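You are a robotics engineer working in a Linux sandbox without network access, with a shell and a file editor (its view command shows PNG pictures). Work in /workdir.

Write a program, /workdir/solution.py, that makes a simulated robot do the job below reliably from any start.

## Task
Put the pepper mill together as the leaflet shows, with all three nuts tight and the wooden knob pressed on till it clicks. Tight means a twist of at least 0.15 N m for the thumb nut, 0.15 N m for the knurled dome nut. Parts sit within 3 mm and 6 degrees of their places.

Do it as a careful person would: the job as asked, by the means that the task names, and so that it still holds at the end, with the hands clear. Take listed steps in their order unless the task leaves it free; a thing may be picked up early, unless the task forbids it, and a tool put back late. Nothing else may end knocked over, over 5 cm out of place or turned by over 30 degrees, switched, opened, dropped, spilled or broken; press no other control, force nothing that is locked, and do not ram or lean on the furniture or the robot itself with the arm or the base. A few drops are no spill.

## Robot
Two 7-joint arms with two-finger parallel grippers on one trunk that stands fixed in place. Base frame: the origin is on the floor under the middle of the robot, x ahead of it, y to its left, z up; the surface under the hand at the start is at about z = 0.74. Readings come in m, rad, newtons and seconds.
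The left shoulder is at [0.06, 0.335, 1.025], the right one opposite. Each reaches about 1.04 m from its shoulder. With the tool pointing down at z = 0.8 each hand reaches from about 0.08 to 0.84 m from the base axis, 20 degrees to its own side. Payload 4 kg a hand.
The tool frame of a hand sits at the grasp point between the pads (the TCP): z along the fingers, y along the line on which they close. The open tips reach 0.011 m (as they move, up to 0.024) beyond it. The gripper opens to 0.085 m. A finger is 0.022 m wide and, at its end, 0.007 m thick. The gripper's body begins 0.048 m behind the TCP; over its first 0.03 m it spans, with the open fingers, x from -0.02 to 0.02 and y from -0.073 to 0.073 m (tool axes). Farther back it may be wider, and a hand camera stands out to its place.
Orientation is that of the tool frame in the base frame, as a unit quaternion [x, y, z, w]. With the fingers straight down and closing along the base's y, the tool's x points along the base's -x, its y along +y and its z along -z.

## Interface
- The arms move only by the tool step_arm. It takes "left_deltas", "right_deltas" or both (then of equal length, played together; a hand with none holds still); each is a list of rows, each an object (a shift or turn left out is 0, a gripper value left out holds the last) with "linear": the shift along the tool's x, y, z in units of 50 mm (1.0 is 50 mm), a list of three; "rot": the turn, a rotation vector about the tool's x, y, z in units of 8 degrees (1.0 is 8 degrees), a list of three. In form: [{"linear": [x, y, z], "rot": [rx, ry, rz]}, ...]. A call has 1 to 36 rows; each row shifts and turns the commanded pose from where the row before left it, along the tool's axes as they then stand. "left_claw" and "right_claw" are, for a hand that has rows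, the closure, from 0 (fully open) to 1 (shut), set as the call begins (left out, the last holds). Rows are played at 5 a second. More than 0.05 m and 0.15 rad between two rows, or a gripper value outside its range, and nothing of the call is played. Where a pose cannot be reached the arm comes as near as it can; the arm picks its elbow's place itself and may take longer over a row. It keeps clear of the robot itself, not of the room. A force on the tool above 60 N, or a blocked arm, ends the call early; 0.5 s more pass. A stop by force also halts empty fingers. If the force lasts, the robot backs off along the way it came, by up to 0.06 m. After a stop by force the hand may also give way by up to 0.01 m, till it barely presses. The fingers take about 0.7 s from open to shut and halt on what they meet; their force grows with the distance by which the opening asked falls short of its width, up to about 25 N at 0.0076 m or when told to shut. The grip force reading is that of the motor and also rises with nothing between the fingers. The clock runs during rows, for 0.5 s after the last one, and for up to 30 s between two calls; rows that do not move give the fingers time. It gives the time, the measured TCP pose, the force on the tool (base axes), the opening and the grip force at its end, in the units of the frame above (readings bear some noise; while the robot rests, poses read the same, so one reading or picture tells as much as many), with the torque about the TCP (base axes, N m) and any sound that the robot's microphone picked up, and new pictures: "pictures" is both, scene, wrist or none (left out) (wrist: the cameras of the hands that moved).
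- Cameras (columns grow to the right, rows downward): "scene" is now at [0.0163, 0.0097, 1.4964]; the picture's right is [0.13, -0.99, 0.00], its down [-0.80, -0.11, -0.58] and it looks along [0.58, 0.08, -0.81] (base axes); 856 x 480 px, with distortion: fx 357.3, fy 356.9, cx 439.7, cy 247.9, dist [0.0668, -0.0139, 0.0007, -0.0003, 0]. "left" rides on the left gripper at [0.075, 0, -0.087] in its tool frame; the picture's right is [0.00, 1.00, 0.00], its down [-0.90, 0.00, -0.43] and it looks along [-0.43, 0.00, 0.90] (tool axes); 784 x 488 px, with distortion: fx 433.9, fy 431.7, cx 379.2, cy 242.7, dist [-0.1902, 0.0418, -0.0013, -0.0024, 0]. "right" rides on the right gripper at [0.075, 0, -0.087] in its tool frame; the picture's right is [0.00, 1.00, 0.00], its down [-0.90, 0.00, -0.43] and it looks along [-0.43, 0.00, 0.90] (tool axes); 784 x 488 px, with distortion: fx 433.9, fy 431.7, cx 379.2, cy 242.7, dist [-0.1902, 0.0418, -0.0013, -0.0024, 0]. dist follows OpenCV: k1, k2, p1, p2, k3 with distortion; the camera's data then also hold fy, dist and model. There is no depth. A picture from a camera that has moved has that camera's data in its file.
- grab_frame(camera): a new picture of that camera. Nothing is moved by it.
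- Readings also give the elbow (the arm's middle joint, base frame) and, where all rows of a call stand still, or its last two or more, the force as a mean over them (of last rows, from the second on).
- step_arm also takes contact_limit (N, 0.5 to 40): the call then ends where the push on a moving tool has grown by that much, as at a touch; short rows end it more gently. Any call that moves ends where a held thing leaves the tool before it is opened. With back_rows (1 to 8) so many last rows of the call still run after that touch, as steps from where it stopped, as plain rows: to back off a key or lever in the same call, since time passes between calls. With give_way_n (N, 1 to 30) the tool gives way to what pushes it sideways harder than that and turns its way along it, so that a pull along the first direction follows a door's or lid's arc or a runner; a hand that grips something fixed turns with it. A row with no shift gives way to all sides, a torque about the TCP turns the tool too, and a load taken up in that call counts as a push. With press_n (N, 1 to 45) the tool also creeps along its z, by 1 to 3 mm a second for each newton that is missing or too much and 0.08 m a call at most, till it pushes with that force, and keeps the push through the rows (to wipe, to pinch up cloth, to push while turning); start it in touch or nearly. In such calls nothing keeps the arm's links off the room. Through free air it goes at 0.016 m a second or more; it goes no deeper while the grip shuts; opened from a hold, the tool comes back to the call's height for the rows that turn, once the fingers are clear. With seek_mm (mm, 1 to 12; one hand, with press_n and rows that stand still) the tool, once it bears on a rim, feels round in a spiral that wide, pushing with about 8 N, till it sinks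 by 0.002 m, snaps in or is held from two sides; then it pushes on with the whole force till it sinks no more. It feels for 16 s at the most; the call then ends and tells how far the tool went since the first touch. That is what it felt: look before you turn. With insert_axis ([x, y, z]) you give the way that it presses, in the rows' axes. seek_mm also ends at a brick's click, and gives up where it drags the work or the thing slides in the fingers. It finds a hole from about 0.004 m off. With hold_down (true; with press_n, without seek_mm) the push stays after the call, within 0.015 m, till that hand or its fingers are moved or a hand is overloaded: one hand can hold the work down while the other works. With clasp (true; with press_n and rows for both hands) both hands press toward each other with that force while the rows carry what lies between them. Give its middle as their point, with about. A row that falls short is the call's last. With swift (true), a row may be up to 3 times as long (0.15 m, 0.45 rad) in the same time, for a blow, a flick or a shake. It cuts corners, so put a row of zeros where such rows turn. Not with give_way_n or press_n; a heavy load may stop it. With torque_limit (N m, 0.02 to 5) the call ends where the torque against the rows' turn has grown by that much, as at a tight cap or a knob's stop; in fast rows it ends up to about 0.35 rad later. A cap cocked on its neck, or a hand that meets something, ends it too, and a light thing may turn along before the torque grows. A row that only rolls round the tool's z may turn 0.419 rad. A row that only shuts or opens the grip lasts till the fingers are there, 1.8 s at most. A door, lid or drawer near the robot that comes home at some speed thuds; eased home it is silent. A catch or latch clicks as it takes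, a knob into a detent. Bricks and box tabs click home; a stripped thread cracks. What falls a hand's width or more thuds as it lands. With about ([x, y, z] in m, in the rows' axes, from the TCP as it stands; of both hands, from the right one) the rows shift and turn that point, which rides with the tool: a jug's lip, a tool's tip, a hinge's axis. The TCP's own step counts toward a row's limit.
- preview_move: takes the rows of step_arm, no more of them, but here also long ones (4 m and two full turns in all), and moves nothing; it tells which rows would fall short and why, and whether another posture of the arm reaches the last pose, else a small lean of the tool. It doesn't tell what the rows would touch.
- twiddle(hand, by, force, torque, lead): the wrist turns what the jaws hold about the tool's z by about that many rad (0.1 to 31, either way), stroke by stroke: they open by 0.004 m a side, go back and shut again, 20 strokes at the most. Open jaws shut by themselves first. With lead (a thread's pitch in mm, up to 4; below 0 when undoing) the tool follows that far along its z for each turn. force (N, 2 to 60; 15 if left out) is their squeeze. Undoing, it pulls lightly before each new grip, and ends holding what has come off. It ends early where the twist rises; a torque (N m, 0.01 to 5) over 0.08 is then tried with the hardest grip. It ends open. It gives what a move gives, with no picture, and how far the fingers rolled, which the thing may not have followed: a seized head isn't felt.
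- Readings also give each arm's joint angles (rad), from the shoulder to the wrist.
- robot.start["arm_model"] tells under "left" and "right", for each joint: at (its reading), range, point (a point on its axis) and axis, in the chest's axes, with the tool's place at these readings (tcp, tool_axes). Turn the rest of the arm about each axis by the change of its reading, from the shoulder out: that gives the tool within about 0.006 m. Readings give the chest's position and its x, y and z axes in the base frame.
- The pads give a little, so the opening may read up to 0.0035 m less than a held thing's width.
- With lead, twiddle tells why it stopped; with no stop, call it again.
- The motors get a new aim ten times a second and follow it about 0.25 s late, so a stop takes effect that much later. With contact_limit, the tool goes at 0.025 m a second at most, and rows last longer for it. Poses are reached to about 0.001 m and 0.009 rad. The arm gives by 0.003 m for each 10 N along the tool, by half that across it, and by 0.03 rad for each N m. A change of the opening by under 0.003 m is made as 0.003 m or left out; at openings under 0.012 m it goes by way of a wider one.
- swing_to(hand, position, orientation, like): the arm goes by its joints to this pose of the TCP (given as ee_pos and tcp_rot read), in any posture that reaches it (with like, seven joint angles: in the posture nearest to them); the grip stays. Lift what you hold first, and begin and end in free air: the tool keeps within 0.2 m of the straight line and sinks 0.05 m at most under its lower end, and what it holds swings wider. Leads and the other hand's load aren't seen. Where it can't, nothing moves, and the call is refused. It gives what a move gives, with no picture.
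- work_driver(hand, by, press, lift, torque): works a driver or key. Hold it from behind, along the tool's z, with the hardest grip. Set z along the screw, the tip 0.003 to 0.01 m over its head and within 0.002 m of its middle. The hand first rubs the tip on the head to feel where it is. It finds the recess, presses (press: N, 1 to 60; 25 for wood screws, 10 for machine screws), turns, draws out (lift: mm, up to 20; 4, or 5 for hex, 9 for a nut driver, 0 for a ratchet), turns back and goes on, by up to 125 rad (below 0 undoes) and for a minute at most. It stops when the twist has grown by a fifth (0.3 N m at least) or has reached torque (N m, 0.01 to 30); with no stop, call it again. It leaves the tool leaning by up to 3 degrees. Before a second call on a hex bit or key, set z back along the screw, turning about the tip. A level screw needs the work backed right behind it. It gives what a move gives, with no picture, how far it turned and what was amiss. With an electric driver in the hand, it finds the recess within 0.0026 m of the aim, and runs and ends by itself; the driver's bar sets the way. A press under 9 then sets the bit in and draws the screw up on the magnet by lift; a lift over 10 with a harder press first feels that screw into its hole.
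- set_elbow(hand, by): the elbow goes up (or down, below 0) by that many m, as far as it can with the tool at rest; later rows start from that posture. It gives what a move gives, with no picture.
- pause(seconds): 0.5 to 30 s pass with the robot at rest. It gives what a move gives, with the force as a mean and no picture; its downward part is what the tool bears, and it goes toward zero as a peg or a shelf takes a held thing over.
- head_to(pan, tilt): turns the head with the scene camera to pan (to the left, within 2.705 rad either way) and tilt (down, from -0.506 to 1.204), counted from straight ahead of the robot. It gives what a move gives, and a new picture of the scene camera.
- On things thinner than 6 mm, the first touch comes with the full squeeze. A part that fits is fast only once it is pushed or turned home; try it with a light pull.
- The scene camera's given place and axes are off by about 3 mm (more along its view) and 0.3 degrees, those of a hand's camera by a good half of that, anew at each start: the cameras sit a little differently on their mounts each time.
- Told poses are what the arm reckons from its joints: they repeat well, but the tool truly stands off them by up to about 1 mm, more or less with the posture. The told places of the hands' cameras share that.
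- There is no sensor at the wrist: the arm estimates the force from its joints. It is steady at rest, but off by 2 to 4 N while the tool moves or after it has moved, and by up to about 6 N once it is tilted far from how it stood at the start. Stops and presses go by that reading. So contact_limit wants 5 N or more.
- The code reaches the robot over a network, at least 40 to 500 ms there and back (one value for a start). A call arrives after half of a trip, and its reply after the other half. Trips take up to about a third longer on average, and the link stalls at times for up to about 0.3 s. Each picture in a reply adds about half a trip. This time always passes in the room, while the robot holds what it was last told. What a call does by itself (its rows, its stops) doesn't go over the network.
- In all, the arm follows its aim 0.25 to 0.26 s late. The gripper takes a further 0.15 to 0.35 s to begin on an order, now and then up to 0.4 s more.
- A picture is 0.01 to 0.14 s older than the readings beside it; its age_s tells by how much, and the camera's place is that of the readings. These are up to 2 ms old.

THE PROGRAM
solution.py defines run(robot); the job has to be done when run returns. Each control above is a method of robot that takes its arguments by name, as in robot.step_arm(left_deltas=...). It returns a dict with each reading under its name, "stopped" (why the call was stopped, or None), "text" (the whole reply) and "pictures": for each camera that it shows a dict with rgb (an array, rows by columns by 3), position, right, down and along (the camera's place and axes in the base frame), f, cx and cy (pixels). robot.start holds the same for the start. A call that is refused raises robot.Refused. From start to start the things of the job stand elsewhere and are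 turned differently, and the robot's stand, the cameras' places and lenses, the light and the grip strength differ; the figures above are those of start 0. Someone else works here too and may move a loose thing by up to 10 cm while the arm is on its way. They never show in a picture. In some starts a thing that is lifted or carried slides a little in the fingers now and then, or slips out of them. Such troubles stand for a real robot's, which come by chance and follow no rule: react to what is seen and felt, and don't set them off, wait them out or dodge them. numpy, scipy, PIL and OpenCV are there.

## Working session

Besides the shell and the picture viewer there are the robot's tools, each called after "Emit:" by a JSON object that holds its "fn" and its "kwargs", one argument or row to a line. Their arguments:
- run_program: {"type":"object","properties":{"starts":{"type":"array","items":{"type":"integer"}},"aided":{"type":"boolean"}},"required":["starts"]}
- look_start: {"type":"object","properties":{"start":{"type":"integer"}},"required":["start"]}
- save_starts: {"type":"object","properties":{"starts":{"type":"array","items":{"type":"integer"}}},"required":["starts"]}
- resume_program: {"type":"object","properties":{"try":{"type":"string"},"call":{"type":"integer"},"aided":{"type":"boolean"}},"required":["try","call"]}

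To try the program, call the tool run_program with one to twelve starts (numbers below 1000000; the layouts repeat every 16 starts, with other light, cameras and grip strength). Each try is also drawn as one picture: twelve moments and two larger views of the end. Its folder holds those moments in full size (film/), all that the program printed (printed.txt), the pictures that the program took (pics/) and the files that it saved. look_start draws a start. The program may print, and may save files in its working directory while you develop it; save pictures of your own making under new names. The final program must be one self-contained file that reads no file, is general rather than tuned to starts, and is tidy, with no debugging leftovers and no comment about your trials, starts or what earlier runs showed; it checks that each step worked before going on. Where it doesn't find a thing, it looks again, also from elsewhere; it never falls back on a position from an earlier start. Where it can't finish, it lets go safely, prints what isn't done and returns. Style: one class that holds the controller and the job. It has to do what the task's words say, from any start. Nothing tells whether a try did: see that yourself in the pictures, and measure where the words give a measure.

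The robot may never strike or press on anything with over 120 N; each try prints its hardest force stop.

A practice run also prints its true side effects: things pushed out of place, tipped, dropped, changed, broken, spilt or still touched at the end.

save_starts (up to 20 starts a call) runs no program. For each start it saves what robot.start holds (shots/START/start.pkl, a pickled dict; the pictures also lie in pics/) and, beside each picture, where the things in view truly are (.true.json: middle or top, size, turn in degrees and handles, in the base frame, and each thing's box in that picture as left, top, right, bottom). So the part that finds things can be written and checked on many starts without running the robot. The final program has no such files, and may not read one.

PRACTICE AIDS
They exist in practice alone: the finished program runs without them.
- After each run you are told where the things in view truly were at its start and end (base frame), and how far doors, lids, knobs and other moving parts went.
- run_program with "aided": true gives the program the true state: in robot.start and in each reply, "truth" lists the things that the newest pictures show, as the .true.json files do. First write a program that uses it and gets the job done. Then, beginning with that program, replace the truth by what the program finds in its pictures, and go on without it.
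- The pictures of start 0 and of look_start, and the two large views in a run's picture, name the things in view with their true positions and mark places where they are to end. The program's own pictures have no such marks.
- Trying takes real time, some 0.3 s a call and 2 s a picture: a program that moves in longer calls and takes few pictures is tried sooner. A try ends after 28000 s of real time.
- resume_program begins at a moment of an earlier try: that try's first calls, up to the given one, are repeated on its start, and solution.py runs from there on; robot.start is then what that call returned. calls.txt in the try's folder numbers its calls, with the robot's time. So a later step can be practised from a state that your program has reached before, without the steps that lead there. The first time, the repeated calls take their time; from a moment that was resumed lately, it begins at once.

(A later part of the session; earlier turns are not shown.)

```bash
cd /workdir; ls; ls runs | tail -20; wc -l src/*; cat src/m_job.py
```

```text
dev
pics
runs
shots
solution.py
src
start0
017_start57
017_start58
017_start62
017_start63
018_start43
019_start43
020_start45
021_start38
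022_start18
022_start23
022_start25
022_start27
022_start30
022_start48
022_start51
022_start53
022_start54
022_start60
022_start61
022_start65
   257 src/a_geometry.py
   221 src/b_parts.py
   206 src/c_vision.py
   383 src/d_search.py
   213 src/e_plan.py
   232 src/k_control.py
   316 src/l_find.py
   498 src/m_job.py
     2 src/z_run.py
  2328 total
    # ------------------------------------------------------------ fitting the parts

    def watch(self, hand, spot, beside):
        """Brings the hand's camera to see a spot of the mill, clear of the other hand at the poses beside.

        It looks past the posts and slantwise to the other hand's fingers, from elsewhere at each attempt.
        """
        gap, target = self.gap(OTHER[hand]), carry(self.case, (*spot[:2], np.clip(spot[2] + 40, 0, 135)))
        ground = self.ground(extra=[carry(T, gripper_points(round(gap + SPARE))[:, :3]) + 50 * Z for T in beside])
        screens = [*self.screens(mill=spot[2] < BEARING_TOP), (gripper(gap), beside[0])]
        probes = carry(self.case, spot + grid((8, 8, 4), 4))
        options = np.array(list(product((240, 280, 330), range(-80, 81, 10), (48, 62, 72))))
        yaws = options[:, 1] - 90 * SIDE[hand]
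        poses = np.array([eye_pose(target, distance, yaw, tilt) for (distance, _, tilt), yaw in zip(options, yaws)])
        sights = np.array([heading(yaw) for yaw in yaws])
        costs = self.effort(hand, poses) + abs(options - (240, 0, 62)) @ (1 / 100, 1 / 400, 1 / 40)
        costs += 100 * (intrusion(ground, gripper_points(OPEN), poses)[:, -1] > 0)
        costs += 6 * np.maximum(0, 0.5 - abs(sights @ self.case[:3, 1]))
        costs += 3 * abs(abs(sights @ beside[0][:3, 1]) - (0.65, 0.45, 0.8)[self.attempt % 3])
        costs += [4 * hidden(screens, probes, carry(T, CAMERA)) for T in poses]
        self.say("watch", hand, options[costs.argmin()], costs.min(), abs(sights[costs.argmin()] @ np.c_[self.case[:3, 1], beside[0][:3, 1]]))  #D
        self.travel({hand: poses[costs.argmin()]}, {hand: OPEN}, exact=False)
        self.watcher = None

    def gauge(self, hand, name):
        """Measures with both cameras where the case stands and how the step's part sits, held or fitted.

        Returns the part's pose in the case's frame.
        """
        own, watcher = (self.look(each, self.screens(mill=False)) for each in (hand, OTHER[hand]))
        case, tool, held = levelled(self.case, TABLE), self.tool(hand), self.held
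        fresh = self.watcher is None or not np.allclose(self.watcher[0], watcher.told, atol=0.5)
        if not fresh:
            watcher.T = self.watcher[1] @ inverse(self.watcher[0]) @ watcher.told
        guides = ("crank", "shaft") if held and SHAFT_TIP in STEPS[name].ledges else ("crank",)
        names = [other for other in self.fitted if other in guides or other == name]
        if "shaft" in guides:
            self.fitted["shaft"] = in_bearing(self.fitted["shaft"], self.fitted)
        things = [(mill_shape(tuple(other for other in self.fitted if other not in names)), case, shift(z=50), "case")]
        for other in names:
            freedom = "bushed" if other == "shaft" and "bush" in self.fitted else other
            things.append((SHAPES[STEPS[other].kind], case @ self.fitted[other], shift(y=50 * (other == "drawer")),
                           freedom if freedom in FREEDOMS else "resting"))
        if held:
            self.check_grip()
            T = squeezed(held.pinch, held.T)
            things.append((SHAPES[held.part.kind], tool @ T, inverse(T) @ shift(z=18), "taken" if fresh else "held"))
        poses, supports = gauged(own, watcher, things, fresh)
        self.trace_gauge(name, [own, watcher], things, poses, supports, names)  #D
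        self.case_lost = supports[0] < 0.3
        if self.case_lost:
            raise RuntimeError("the case is no longer where it was")
        if supports[-1 if held else 1 + names.index(name)] < 0.22:
            raise RuntimeError(f"the {name} is not where it should be")
        self.case, self.watcher = poses[0], (watcher.told, watcher.T)
        self.fitted.update({other: inverse(self.case) @ T for other, T in zip(names, poses[1:])})
        if held:
            held.T = inverse(tool) @ poses[-1]
            return self.carried()
        return self.fitted[name]

    def carried(self):
        """The held part's pose in the case's frame."""
        return inverse(self.case) @ self.tool(self.held.hand) @ self.held.T @ inverse(self.held.spin)

    def carrying(self, T):
        """The tool's pose that has the held part at the pose T in the case's frame."""
        return self.case @ T @ self.held.spin @ inverse(self.held.T)

    def track(self, name, z, ledge=None):
        """The part's pose in the case's frame at the height z on its way over a ledge."""
        seat = STEPS[name].seat
        if name == "knob":
            crank = self.fitted["crank"]
            return crank @ shift(CRANK_ARM, 0, z - STEPS["crank"].seat[2, 3])
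        if ledge not in ON_SHAFT:
            return placed(seat, (*seat[:2, 3], z))
        shaft = self.fitted["shaft"]
        yaw = wrapped(bearing(shaft[:3, 0]), 90) if name == "crank" else 0
        return shift(*carry(shaft, Z * (ledge - shaft[2, 3]))[:2], z) @ turn(Z * yaw)

    def entry(self, name):
        """The pose in the case's frame from which the part is brought to its seat."""
        if name == "drawer":
            return DRAWER_OUT
        top = PIN_TOP if "crank" in self.fitted else SHAFT_TIP if "shaft" in self.fitted else POST_TOP
        return placed(STEPS[name].seat, (*STEPS[name].seat[:2, 3], top + 14))

    def sits(self, name, T):
        """Whether the pose in the case's frame is on the part's track, and far enough along it."""
        step = STEPS[name]
        if name == "drawer":
            return abs(T[0, 3]) < 12 and DRAWER_OUT[1, 3] + 25 < T[1, 3] < 0 and angle(T[:3, 1], Y) < 16
        aside = norm(T[:2, 3] - self.track(name, T[2, 3])[:2, 3])
        return aside < 4.5 and step.seat[2, 3] - 6 < T[2, 3] < step.deep and angle(T[:3, 2], Z) < 14

    def approach(self, name):
        """The part's pose in the base frame where it is hardest to reach, and the stroke from there."""
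        ends = (DRAWER_OUT, DRAWER_HALF_IN) if name == "drawer" else (STEPS[name].seat, self.entry(name))
        goal, other_end = self.case @ ends
        return goal, (other_end - goal)[:3, 3]

    def fetch(self, name):
        """Takes the step's part in a grip that suits its seat, by way of the table where there is none."""
        kind = STEPS[name].kind
        for _ in range(4):
            part, views = self.find(kind)
            if self.sits(name, inverse(self.case) @ part.T):
                self.forget(part)
                self.fitted[name] = inverse(self.case) @ part.T
                return
            goal, stroke = self.approach(name)
            choice = self.plan(part, spun(kind, goal), stroke)
            if choice:
                self.take(part, views, choice)
                self.held.spin = inverse(goal) @ choice.goal
                return
            if not self.relay(part, views):
                self.make_room(part)
        raise RuntimeError(f"no grip on the {name} suits its seat")

    def replan(self, name):
        """Chooses anew how the held part is to be turned on its seat; False if its hand cannot take it there."""
        held, (goal, stroke) = self.held, self.approach(name)
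        goals = spun(held.part.kind, goal)
        poses = goals @ inverse(held.T)
        costs = self.hardship(poses, stroke, fingers(held.pinch.width), self.ground())[HANDS.index(held.hand)]
        held.spin = inverse(goal) @ goals[(costs + self.handiness(held.hand, poses)).argmin()]
        return costs.min() < 20

    def clear_lane(self):
        """Moves aside the parts that lie in the drawer's way."""
        def in_the_way(part):
            return in_lane(self.case, carry(part.T, SHAPES[part.kind].skin[:, 0]), 12).any()

        for part in [part for part in self.loose if part.kind != "drawer" and in_the_way(part)]:
            views = self.inspect(part)
            if views and in_the_way(part) and not self.relay(part, views):
                raise RuntimeError(f"the {part.kind} lies in the drawer's way")

    def slide_in(self):
        """Slides the held drawer half way in.

        A case that is shoved along turns if the drawer has met a jamb, and which way tells the side;
        if it does not turn, the drawer is tried higher or lower.
        """
        hand, stops, rises, x = self.held.hand, list(DRAWER_STOPS), list(DRAWER_RISES), 0.0

        def slide(y, pace, rise):
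            self.steer(hand, self.carrying(shift(x, y, DRAWER_OUT[2, 3] + rise)), pace, 7)

        slide(DRAWER_OUT[1, 3], 5, 2)
        y = self.gauge(hand, "drawer")[1, 3]
        for _ in range(len(stops) + 5):
            before = self.case
            for goal in (y, y + 1.5, stops[0]):
                slide(goal, 3, rises[0])
            y, shove = self.gauge(hand, "drawer")[1, 3], inverse(before) @ self.case
            caught, swerve = y < stops[0] - 2.5, bearing(shove[:3, 0])
            if y > DRAWER_STOPS[1 if caught else -1] - 2.5:
                return
            if not caught:
                stops.pop(0)
            elif abs(swerve) > max(0.5, 0.22 * shove[1, 3]):
                x -= np.copysign(2.0, swerve)
            else:
                rises.append(rises.pop(0))
            y -= 6 * caught
        raise RuntimeError("the drawer did not go in")

    def pass_ledge(self, name, ledge):
        """Lowers the held part past a ledge; where it catches, it is lifted and tried a little aside."""
        hand, step = self.held.hand, STEPS[name]
        probes = PROBES[:8] + TWISTS if (name, ledge) == ("crank", SQUARE_TOP) else PROBES
        for tries, (x, y, yaw) in enumerate(probes):
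            def lower(z, pace, aside=shift(x, y) @ turn(Z * yaw)):
                return self.steer(hand, self.carrying(self.track(name, z, ledge) @ aside), pace)

            if tries or ledge not in (SQUARE_TOP, SQUARE_FOOT):
                lower(ledge + 6.5, 5)
                if tries < 2 or tries % 3 == 0:
                    self.gauge(hand, name)
                lower(ledge + 4.5, 3)
            lower(ledge + 2.2, 3)
            lower(ledge - 5.5, 1.2)
            self.check_grip()
            z = self.carried()[2, 3]
            self.say("ledge", name, ledge, "try", tries, self.carried()[:3, 3], self.track(name, z, ledge)[:2, 3])  #D
            if z < ledge - 2.3:
                if yaw:
                    self.fitted["shaft"] = self.fitted["shaft"] @ turn(Z * yaw)
                return
            if z > ledge + 6 and tries:
                break
        raise RuntimeError(f"the {step.kind} caught on its way down")

    def lower(self, name):
        """Lowers the held part until it bears on its seat, or on the thread or pin above that."""
        hand, step = self.held.hand, STEPS[name]
        for ledge in step.ledges:
            self.pass_ledge(name, ledge)
        for _ in range(2):
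            for z, pace in ((step.seat[2, 3] + 4, 3), (step.seat[2, 3] - 3, 1.2)):
                if self.carried()[2, 3] > z + 1:
                    here = self.carried()
                    self.steer(hand, self.carrying(placed(here, (*here[:2, 3], z))), pace)
            self.check_grip()
            if self.sits(name, self.carried()) or self.sits(name, self.gauge(hand, name)):
                return
        if not step.seat[2, 3] - 6 < self.carried()[2, 3] < step.ledges[-1] - 6:
            raise RuntimeError(f"the {name} did not come down to its seat")

    def swing_crank(self, hand, yaw):
        """Turns the crank, by what the hand holds of it, from this yaw to the case's right."""
        if abs(yaw) > 0.7:
            arc = np.linspace(0, -yaw, 2 + int(abs(yaw) / 3))[1:]
            self.play({hand: [about(self.case, turn(Z * a)) @ self.aim[hand] for a in arc]}, contact_limit=10)
            self.fitted.update({name: turn(Z * -yaw) @ T for name, T in self.fitted.items() if name in MOVING})

    def press(self, hand, depth):
        """Presses the knob down by the depth, harder each time, until it clicks."""
        home = moved(self.tool(hand), -depth * Z)
        for force in (20, 28, 38):
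            if not self.clicked:
                self.go(hand, moved(home, -Z * (1.5 + force / 3)), pace=0.8, contact_limit=force)
                self.say("press", force, (self.tool(hand) - home)[:3, 3], self.clicked)  #D

    def fit(self, name):
        """Brings the held part to its seat, lets go of it and checks that it stays there."""
        hand, step, part = self.held.hand, STEPS[name], self.held.part
        entry, self.clicked = self.entry(name), False
        if name == "drawer":
            target, stations = (0, -68, 28), (DRAWER_OUT, DRAWER_HALF_IN)
        else:
            target = (*step.seat[:2, 3], step.ledges[0] + 4)
            stations = (placed(entry, (*target[:2], target[2] + 4)), entry, step.seat)
        for _ in range(2):
            expected = self.held.T
            self.bring(hand, self.carrying(moved(entry, 30 * Z * (name == "drawer"))))
            self.watch(OTHER[hand], target, [self.carrying(T) for T in stations])
            self.gauge(hand, name)
            if norm(turn_vector(inverse(expected) @ self.held.T)) < 10:
                break
        try:
            if name == "drawer":
                self.slide_in()
            else:
                self.lower(name)
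        except RuntimeError:
            back = (entry - self.carried())[:3, 3] * (Y if name == "drawer" else Z)
            self.go(hand, moved(self.aim[hand], self.case[:3, :3] @ back), pace=6)
            raise
        if name == "crank":
            self.swing_crank(hand, bearing(self.carried()[:3, 0]))
        if name == "knob":
            self.swing_crank(hand, bearing(self.carried()[:3, 3]))
            self.press(hand, self.carried()[2, 3] - step.seat[2, 3])
        self.fitted[name] = self.carried()
        self.fitted[name][2, 3] = max(self.fitted[name][2, 3], step.seat[2, 3])
        self.release()
        try:
            if not self.sits(name, self.gauge(hand, name)):
                raise RuntimeError(f"the {name} did not stay on its seat")
        except RuntimeError:
            part.T, part.fallen = self.case @ self.fitted.pop(name), True
            self.loose.append(part)
            raise

    # ------------------------------------------------------------ pushing home and tightening

    def upright_over(self, point, hands=HANDS, yaws=range(0, 360, 15)):
        """The hand and the turn (in the case's frame) with which an upright tool stands best at a point of the mill."""
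        turns = np.array([pointing_down(yaw) for yaw in yaws])
        poses = self.case @ pose(point) @ turns
        costs = np.array([self.effort(hand, poses) + self.handiness(hand, poses)
                          + abs(poses[0, 1, 3] - self.shoulder[hand][1]) / 1000 for hand in hands])
        row, column = np.unravel_index(costs.argmin(), costs.shape)
        return hands[row], turns[column]

    def push_drawer(self, name):
        """Pushes the drawer home by its knob, with the side of the shut fingers."""
        home = STEPS[name].seat[1, 3]
        hand, R = self.upright_over((0, home - 60, 60), yaws=(90, 270))

        def before(y, rise=0):
            return self.case @ placed(R, (0, y - PUSH_OFFSET, 35 + rise))

        self.bring(hand, before(self.fitted[name][1, 3] - 10, 45), 0)
        self.watch(OTHER[hand], (0, -68, 28), [before(-115), before(home), before(home - 60, 35)])
        further = 0
        for _ in range(4):
            y = self.gauge(hand, name)[1, 3]
            if y > home - 1.5:
                return
            further += 0.7 * (home - y) if y > home - 10 else 0
            self.steer(hand, before(y - 10))
            self.steer(hand, before(home - 8), limit=8)
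            self.steer(hand, before(home + min(further, 5)), 2, 8)
            y = (inverse(self.case) @ self.tool(hand))[1, 3] + PUSH_OFFSET
            self.fitted[name] = placed(STEPS[name].seat, (0, y, 8))
            self.go(hand, before(y - 10), before(y - 60, 35))
        raise RuntimeError("the drawer did not go home")

    def hold_crank(self, hand, name):
        """Takes the crank by its pin and holds it level, so that the shaft cannot turn."""
        def pin(crank):
            return carry(self.case @ crank, (CRANK_ARM, 0, 22.5))

        def grip(R):
            return placed(R, pin(self.fitted["crank"]) - (tip_reach(6) - 6) * R[:3, 2])

        options = np.array(list(product(range(135, 226, 15), (55, 65, 75))))
        poses = np.array([grip(self.case @ pointing_down(*option)) for option in options])
        costs = self.effort(hand, poses) + crowding(self.ground(), gripper_points(26), poses)
        R = poses[(costs + abs(options - (180, 65)) @ (1 / 100, 1 / 50)).argmin()]
        self.travel({hand: grip(R) @ shift(z=-45)}, {hand: 26})
        self.gauge(OTHER[hand], name)
        for back in (15, 0):
            self.steer(hand, grip(R) @ shift(z=-back), limit=8)
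        self.set_fingers(hand, 0)
        self.say("pin", self.gap(hand), pin(STEPS["crank"].seat) - pin(self.fitted["crank"]))  #D
        if not self.holds(hand, 6):
            raise RuntimeError("the fingers did not get the crank's pin")
        self.steer(hand, moved(self.tool(hand), pin(STEPS["crank"].seat) - pin(self.fitted["crank"])), 2)
        self.fitted["crank"] = STEPS["crank"].seat

    def hold_case(self, hand):
        """Presses the shut fingers on a corner of the deck at the hand's side, so that the case cannot turn."""
        def toe_on(corner, swerve, pitch):
            R = pointing_down(bearing(-corner) + swerve, pitch)
            return self.case @ placed(R, corner - carry(R, (11, 0, tip_reach(0) - 2)))

        corners = [np.array([-48.0 * SIDE[hand], y, DECK]) for y in (-44, 44)]
        options = list(product(corners, (-40, -20, 0, 20, 40), (38, 45, 52)))
        poses = np.array([toe_on(*option) for option in options])
        costs = self.effort(hand, poses) + crowding(self.ground(), gripper_points(0), shift(z=6) @ poses)
        costs += [abs(swerve) / 100 + abs(pitch - 45) / 50 for _, swerve, pitch in options]
        T = poses[(costs + SIDE[hand] * poses[:, 1, 2]).argmin()]
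        self.say("hold", self.told(T), costs.min())  #D
        self.travel({hand: moved(T, 25 * Z) @ shift(z=-30)}, {hand: 0})
        self.steer(hand, moved(T, 3 * Z), limit=8)
        self.play({hand: [self.aim[hand]] * 10}, press_n=14, insert_axis=(-T[2, :3]).tolist(), hold_down=True)

    def screw_down(self, hand, lowest):
        """Turns the nut between the fingers, no deeper than the height; True once it meets the torque at once."""
        for _ in range(8):
            highest = self.aim[hand][2, 3]
            reply = self.note(self.robot.twiddle(hand=hand, by=31, force=15, torque=TORQUE, lead=1.0))
            self.aim[hand] = self.tool(hand)
            if "torque asked" in (reply["stopped"] or "") and abs(reply.get("fingers rolled", 0)) < 0.5:
                return True
            if "hold nothing" in reply["text"]:
                break
            x, y, z = self.aim[hand][:3, 3]
            if not lowest <= z <= highest + 0.5:
                self.go(hand, placed(self.aim[hand], (x, y, max(lowest, min(z, highest)))))
        return False

    def tighten(self, name):
        """Screws a nut tight while the other hand holds against it, and checks that it is down."""
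        step, dome = STEPS[name], name == "dome nut"
        width, side = PINCHES[step.kind][0].width, "right" if step.seat[0, 3] > 0 else "left"
        hand, R = self.upright_over(step.seat[:3, 3] + 45 * Z, [side])
        helper = OTHER[hand]

        def grip(T, rise=0):
            return self.case @ placed(R, carry(T, 7 * Z) + Z * (tip_reach(width) - 4 + rise))

        def watch():
            beside = [grip(self.fitted[name], 24) @ turn(Z * a) for a in range(0, 360, 30)]
            self.watch(helper, step.seat[:3, 3] + 16 * Z, beside + [moved(T, -30 * Z) for T in beside])

        self.bring(hand, grip(self.fitted[name], 24), width + SPARE)
        if dome:
            self.hold_crank(helper, name)
        else:
            watch()
        T = self.gauge(hand, name)
        for rise in (12, 5, 0):
            self.steer(hand, grip(T, rise), 4, 8)
        if not dome:
            self.hold_case(helper)
        tight = self.screw_down(hand, grip(step.seat)[2, 3])
        self.fitted[name] = step.seat
        self.let_go(hand, width, 28)
        if not dome:
            self.go(helper, moved(self.tool(helper), 20 * Z), moved(self.tool(helper), 30 * Z) @ shift(z=-40))
            watch()
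        T = self.gauge(hand, name)
        if dome:
            self.set_fingers(helper, 26)
            self.go(helper, self.aim[helper] @ shift(z=-45))
        if not tight or T[2, 3] > step.seat[2, 3] + 3:
            raise RuntimeError(f"the {name} is not tight")

    def press_knob(self, name):
        """Presses on the knob's top with the shut fingers, unless it has clicked home already."""
        if self.clicked:
            return
        hand, R = self.upright_over(STEPS[name].seat[:3, 3] + 60 * Z)

        def over(rise):
            return self.case @ placed(R, carry(self.fitted[name], 34 * Z) + Z * (tip_reach(0) + rise))

        self.bring(hand, over(18), 0)
        self.watch(OTHER[hand], STEPS[name].seat[:3, 3] + 20 * Z, [over(18), over(-10)])
        depth = self.gauge(hand, name)[2, 3] - STEPS[name].seat[2, 3]
        for rise in (8, 2):
            self.steer(hand, over(rise))
        self.press(hand, depth + 2)
        self.go(hand, over(25))
        T = inverse(self.fitted["crank"]) @ self.gauge(hand, name)
        if not self.clicked and T[2, 3] > 9:
            raise RuntimeError("the knob did not click")

    # ------------------------------------------------------------ the job

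    def assemble(self, name):
        """Does one step of the leaflet, going on from wherever an earlier attempt has left it."""
        if self.case is None:
            self.survey()
        if name not in self.fitted and not self.held:
            if name == "drawer":
                self.clear_lane()
            self.fetch(name)
        if self.held:
            self.fit(name)
        finish = {"drawer": self.push_drawer, "nut": self.tighten, "dome": self.tighten, "knob": self.press_knob}
        if STEPS[name].kind in finish:
            finish[STEPS[name].kind](name)
        if name not in MOVING:
            self.fitted[name] = STEPS[name].seat

    def notice_loss(self):
        """Counts a part that has left the fingers among the loose ones again."""
        self.note(self.robot.pause(seconds=1))
        held = self.held
        if held and not self.grasps(held.hand):
            held.part.T = resting(held.part.kind, self.tool(held.hand) @ held.T, TABLE)
            held.part.fallen = True
            self.loose.append(held.part)
            self.held = None

    def clear_hands(self):
        """Puts back what is held and takes both hands away from the work."""
        if self.held:
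            self.set_down(self.held.part.T)
        for hand in HANDS:
            if self.tool(hand)[2, 3] < TABLE + 230:
                if self.grasps(hand):
                    self.set_fingers(hand, self.gap(hand) + SPARE)
                self.steer(hand, moved(self.aim[hand], 40 * way_out(self.aim[hand])), limit=15)
        self.park(*HANDS)

    def recover(self, name):
        """Gets ready for another attempt; a part is taken anew if its grip has failed thrice or no longer suits."""
        self.notice_loss()
        held = self.held
        if held:
            held.setbacks += 1
        if not held or held.setbacks >= 3 or not self.holds(held.hand, held.pinch.width):
            self.clear_hands()
        if self.case_lost:
            self.find_case()
            if self.held and (name == "drawer" or not self.replan(name)):
                self.clear_hands()

    def persist(self, name):
        """Tries a step until it works or the attempts are used up; returns what went wrong last, or None."""
        trouble = None
        for attempt in range(ATTEMPTS):
            self.attempt = attempt
            try:
                if trouble:
                    self.recover(name)
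                self.assemble(name)
                return None
            except (RuntimeError, LookupError, ValueError, self.robot.Refused) as error:
                trouble = error
                self.trace_trouble(name, error)  #D
        return trouble

    def build(self):
        for index, name in enumerate(STEPS):
            if name in self.finished: continue  #D
            self.checkpoint(name)  #D
            trouble = self.persist(name)
            if trouble:
                print(f"Not done: {', '.join(list(STEPS)[index:])} ({trouble}).")
                break
            self.finished.append(name)  #D
        try:
            self.notice_loss()
            self.clear_hands()
        except (RuntimeError, ValueError, self.robot.Refused) as error:
            print(f"The hands could not be taken clear ({error}).")
```

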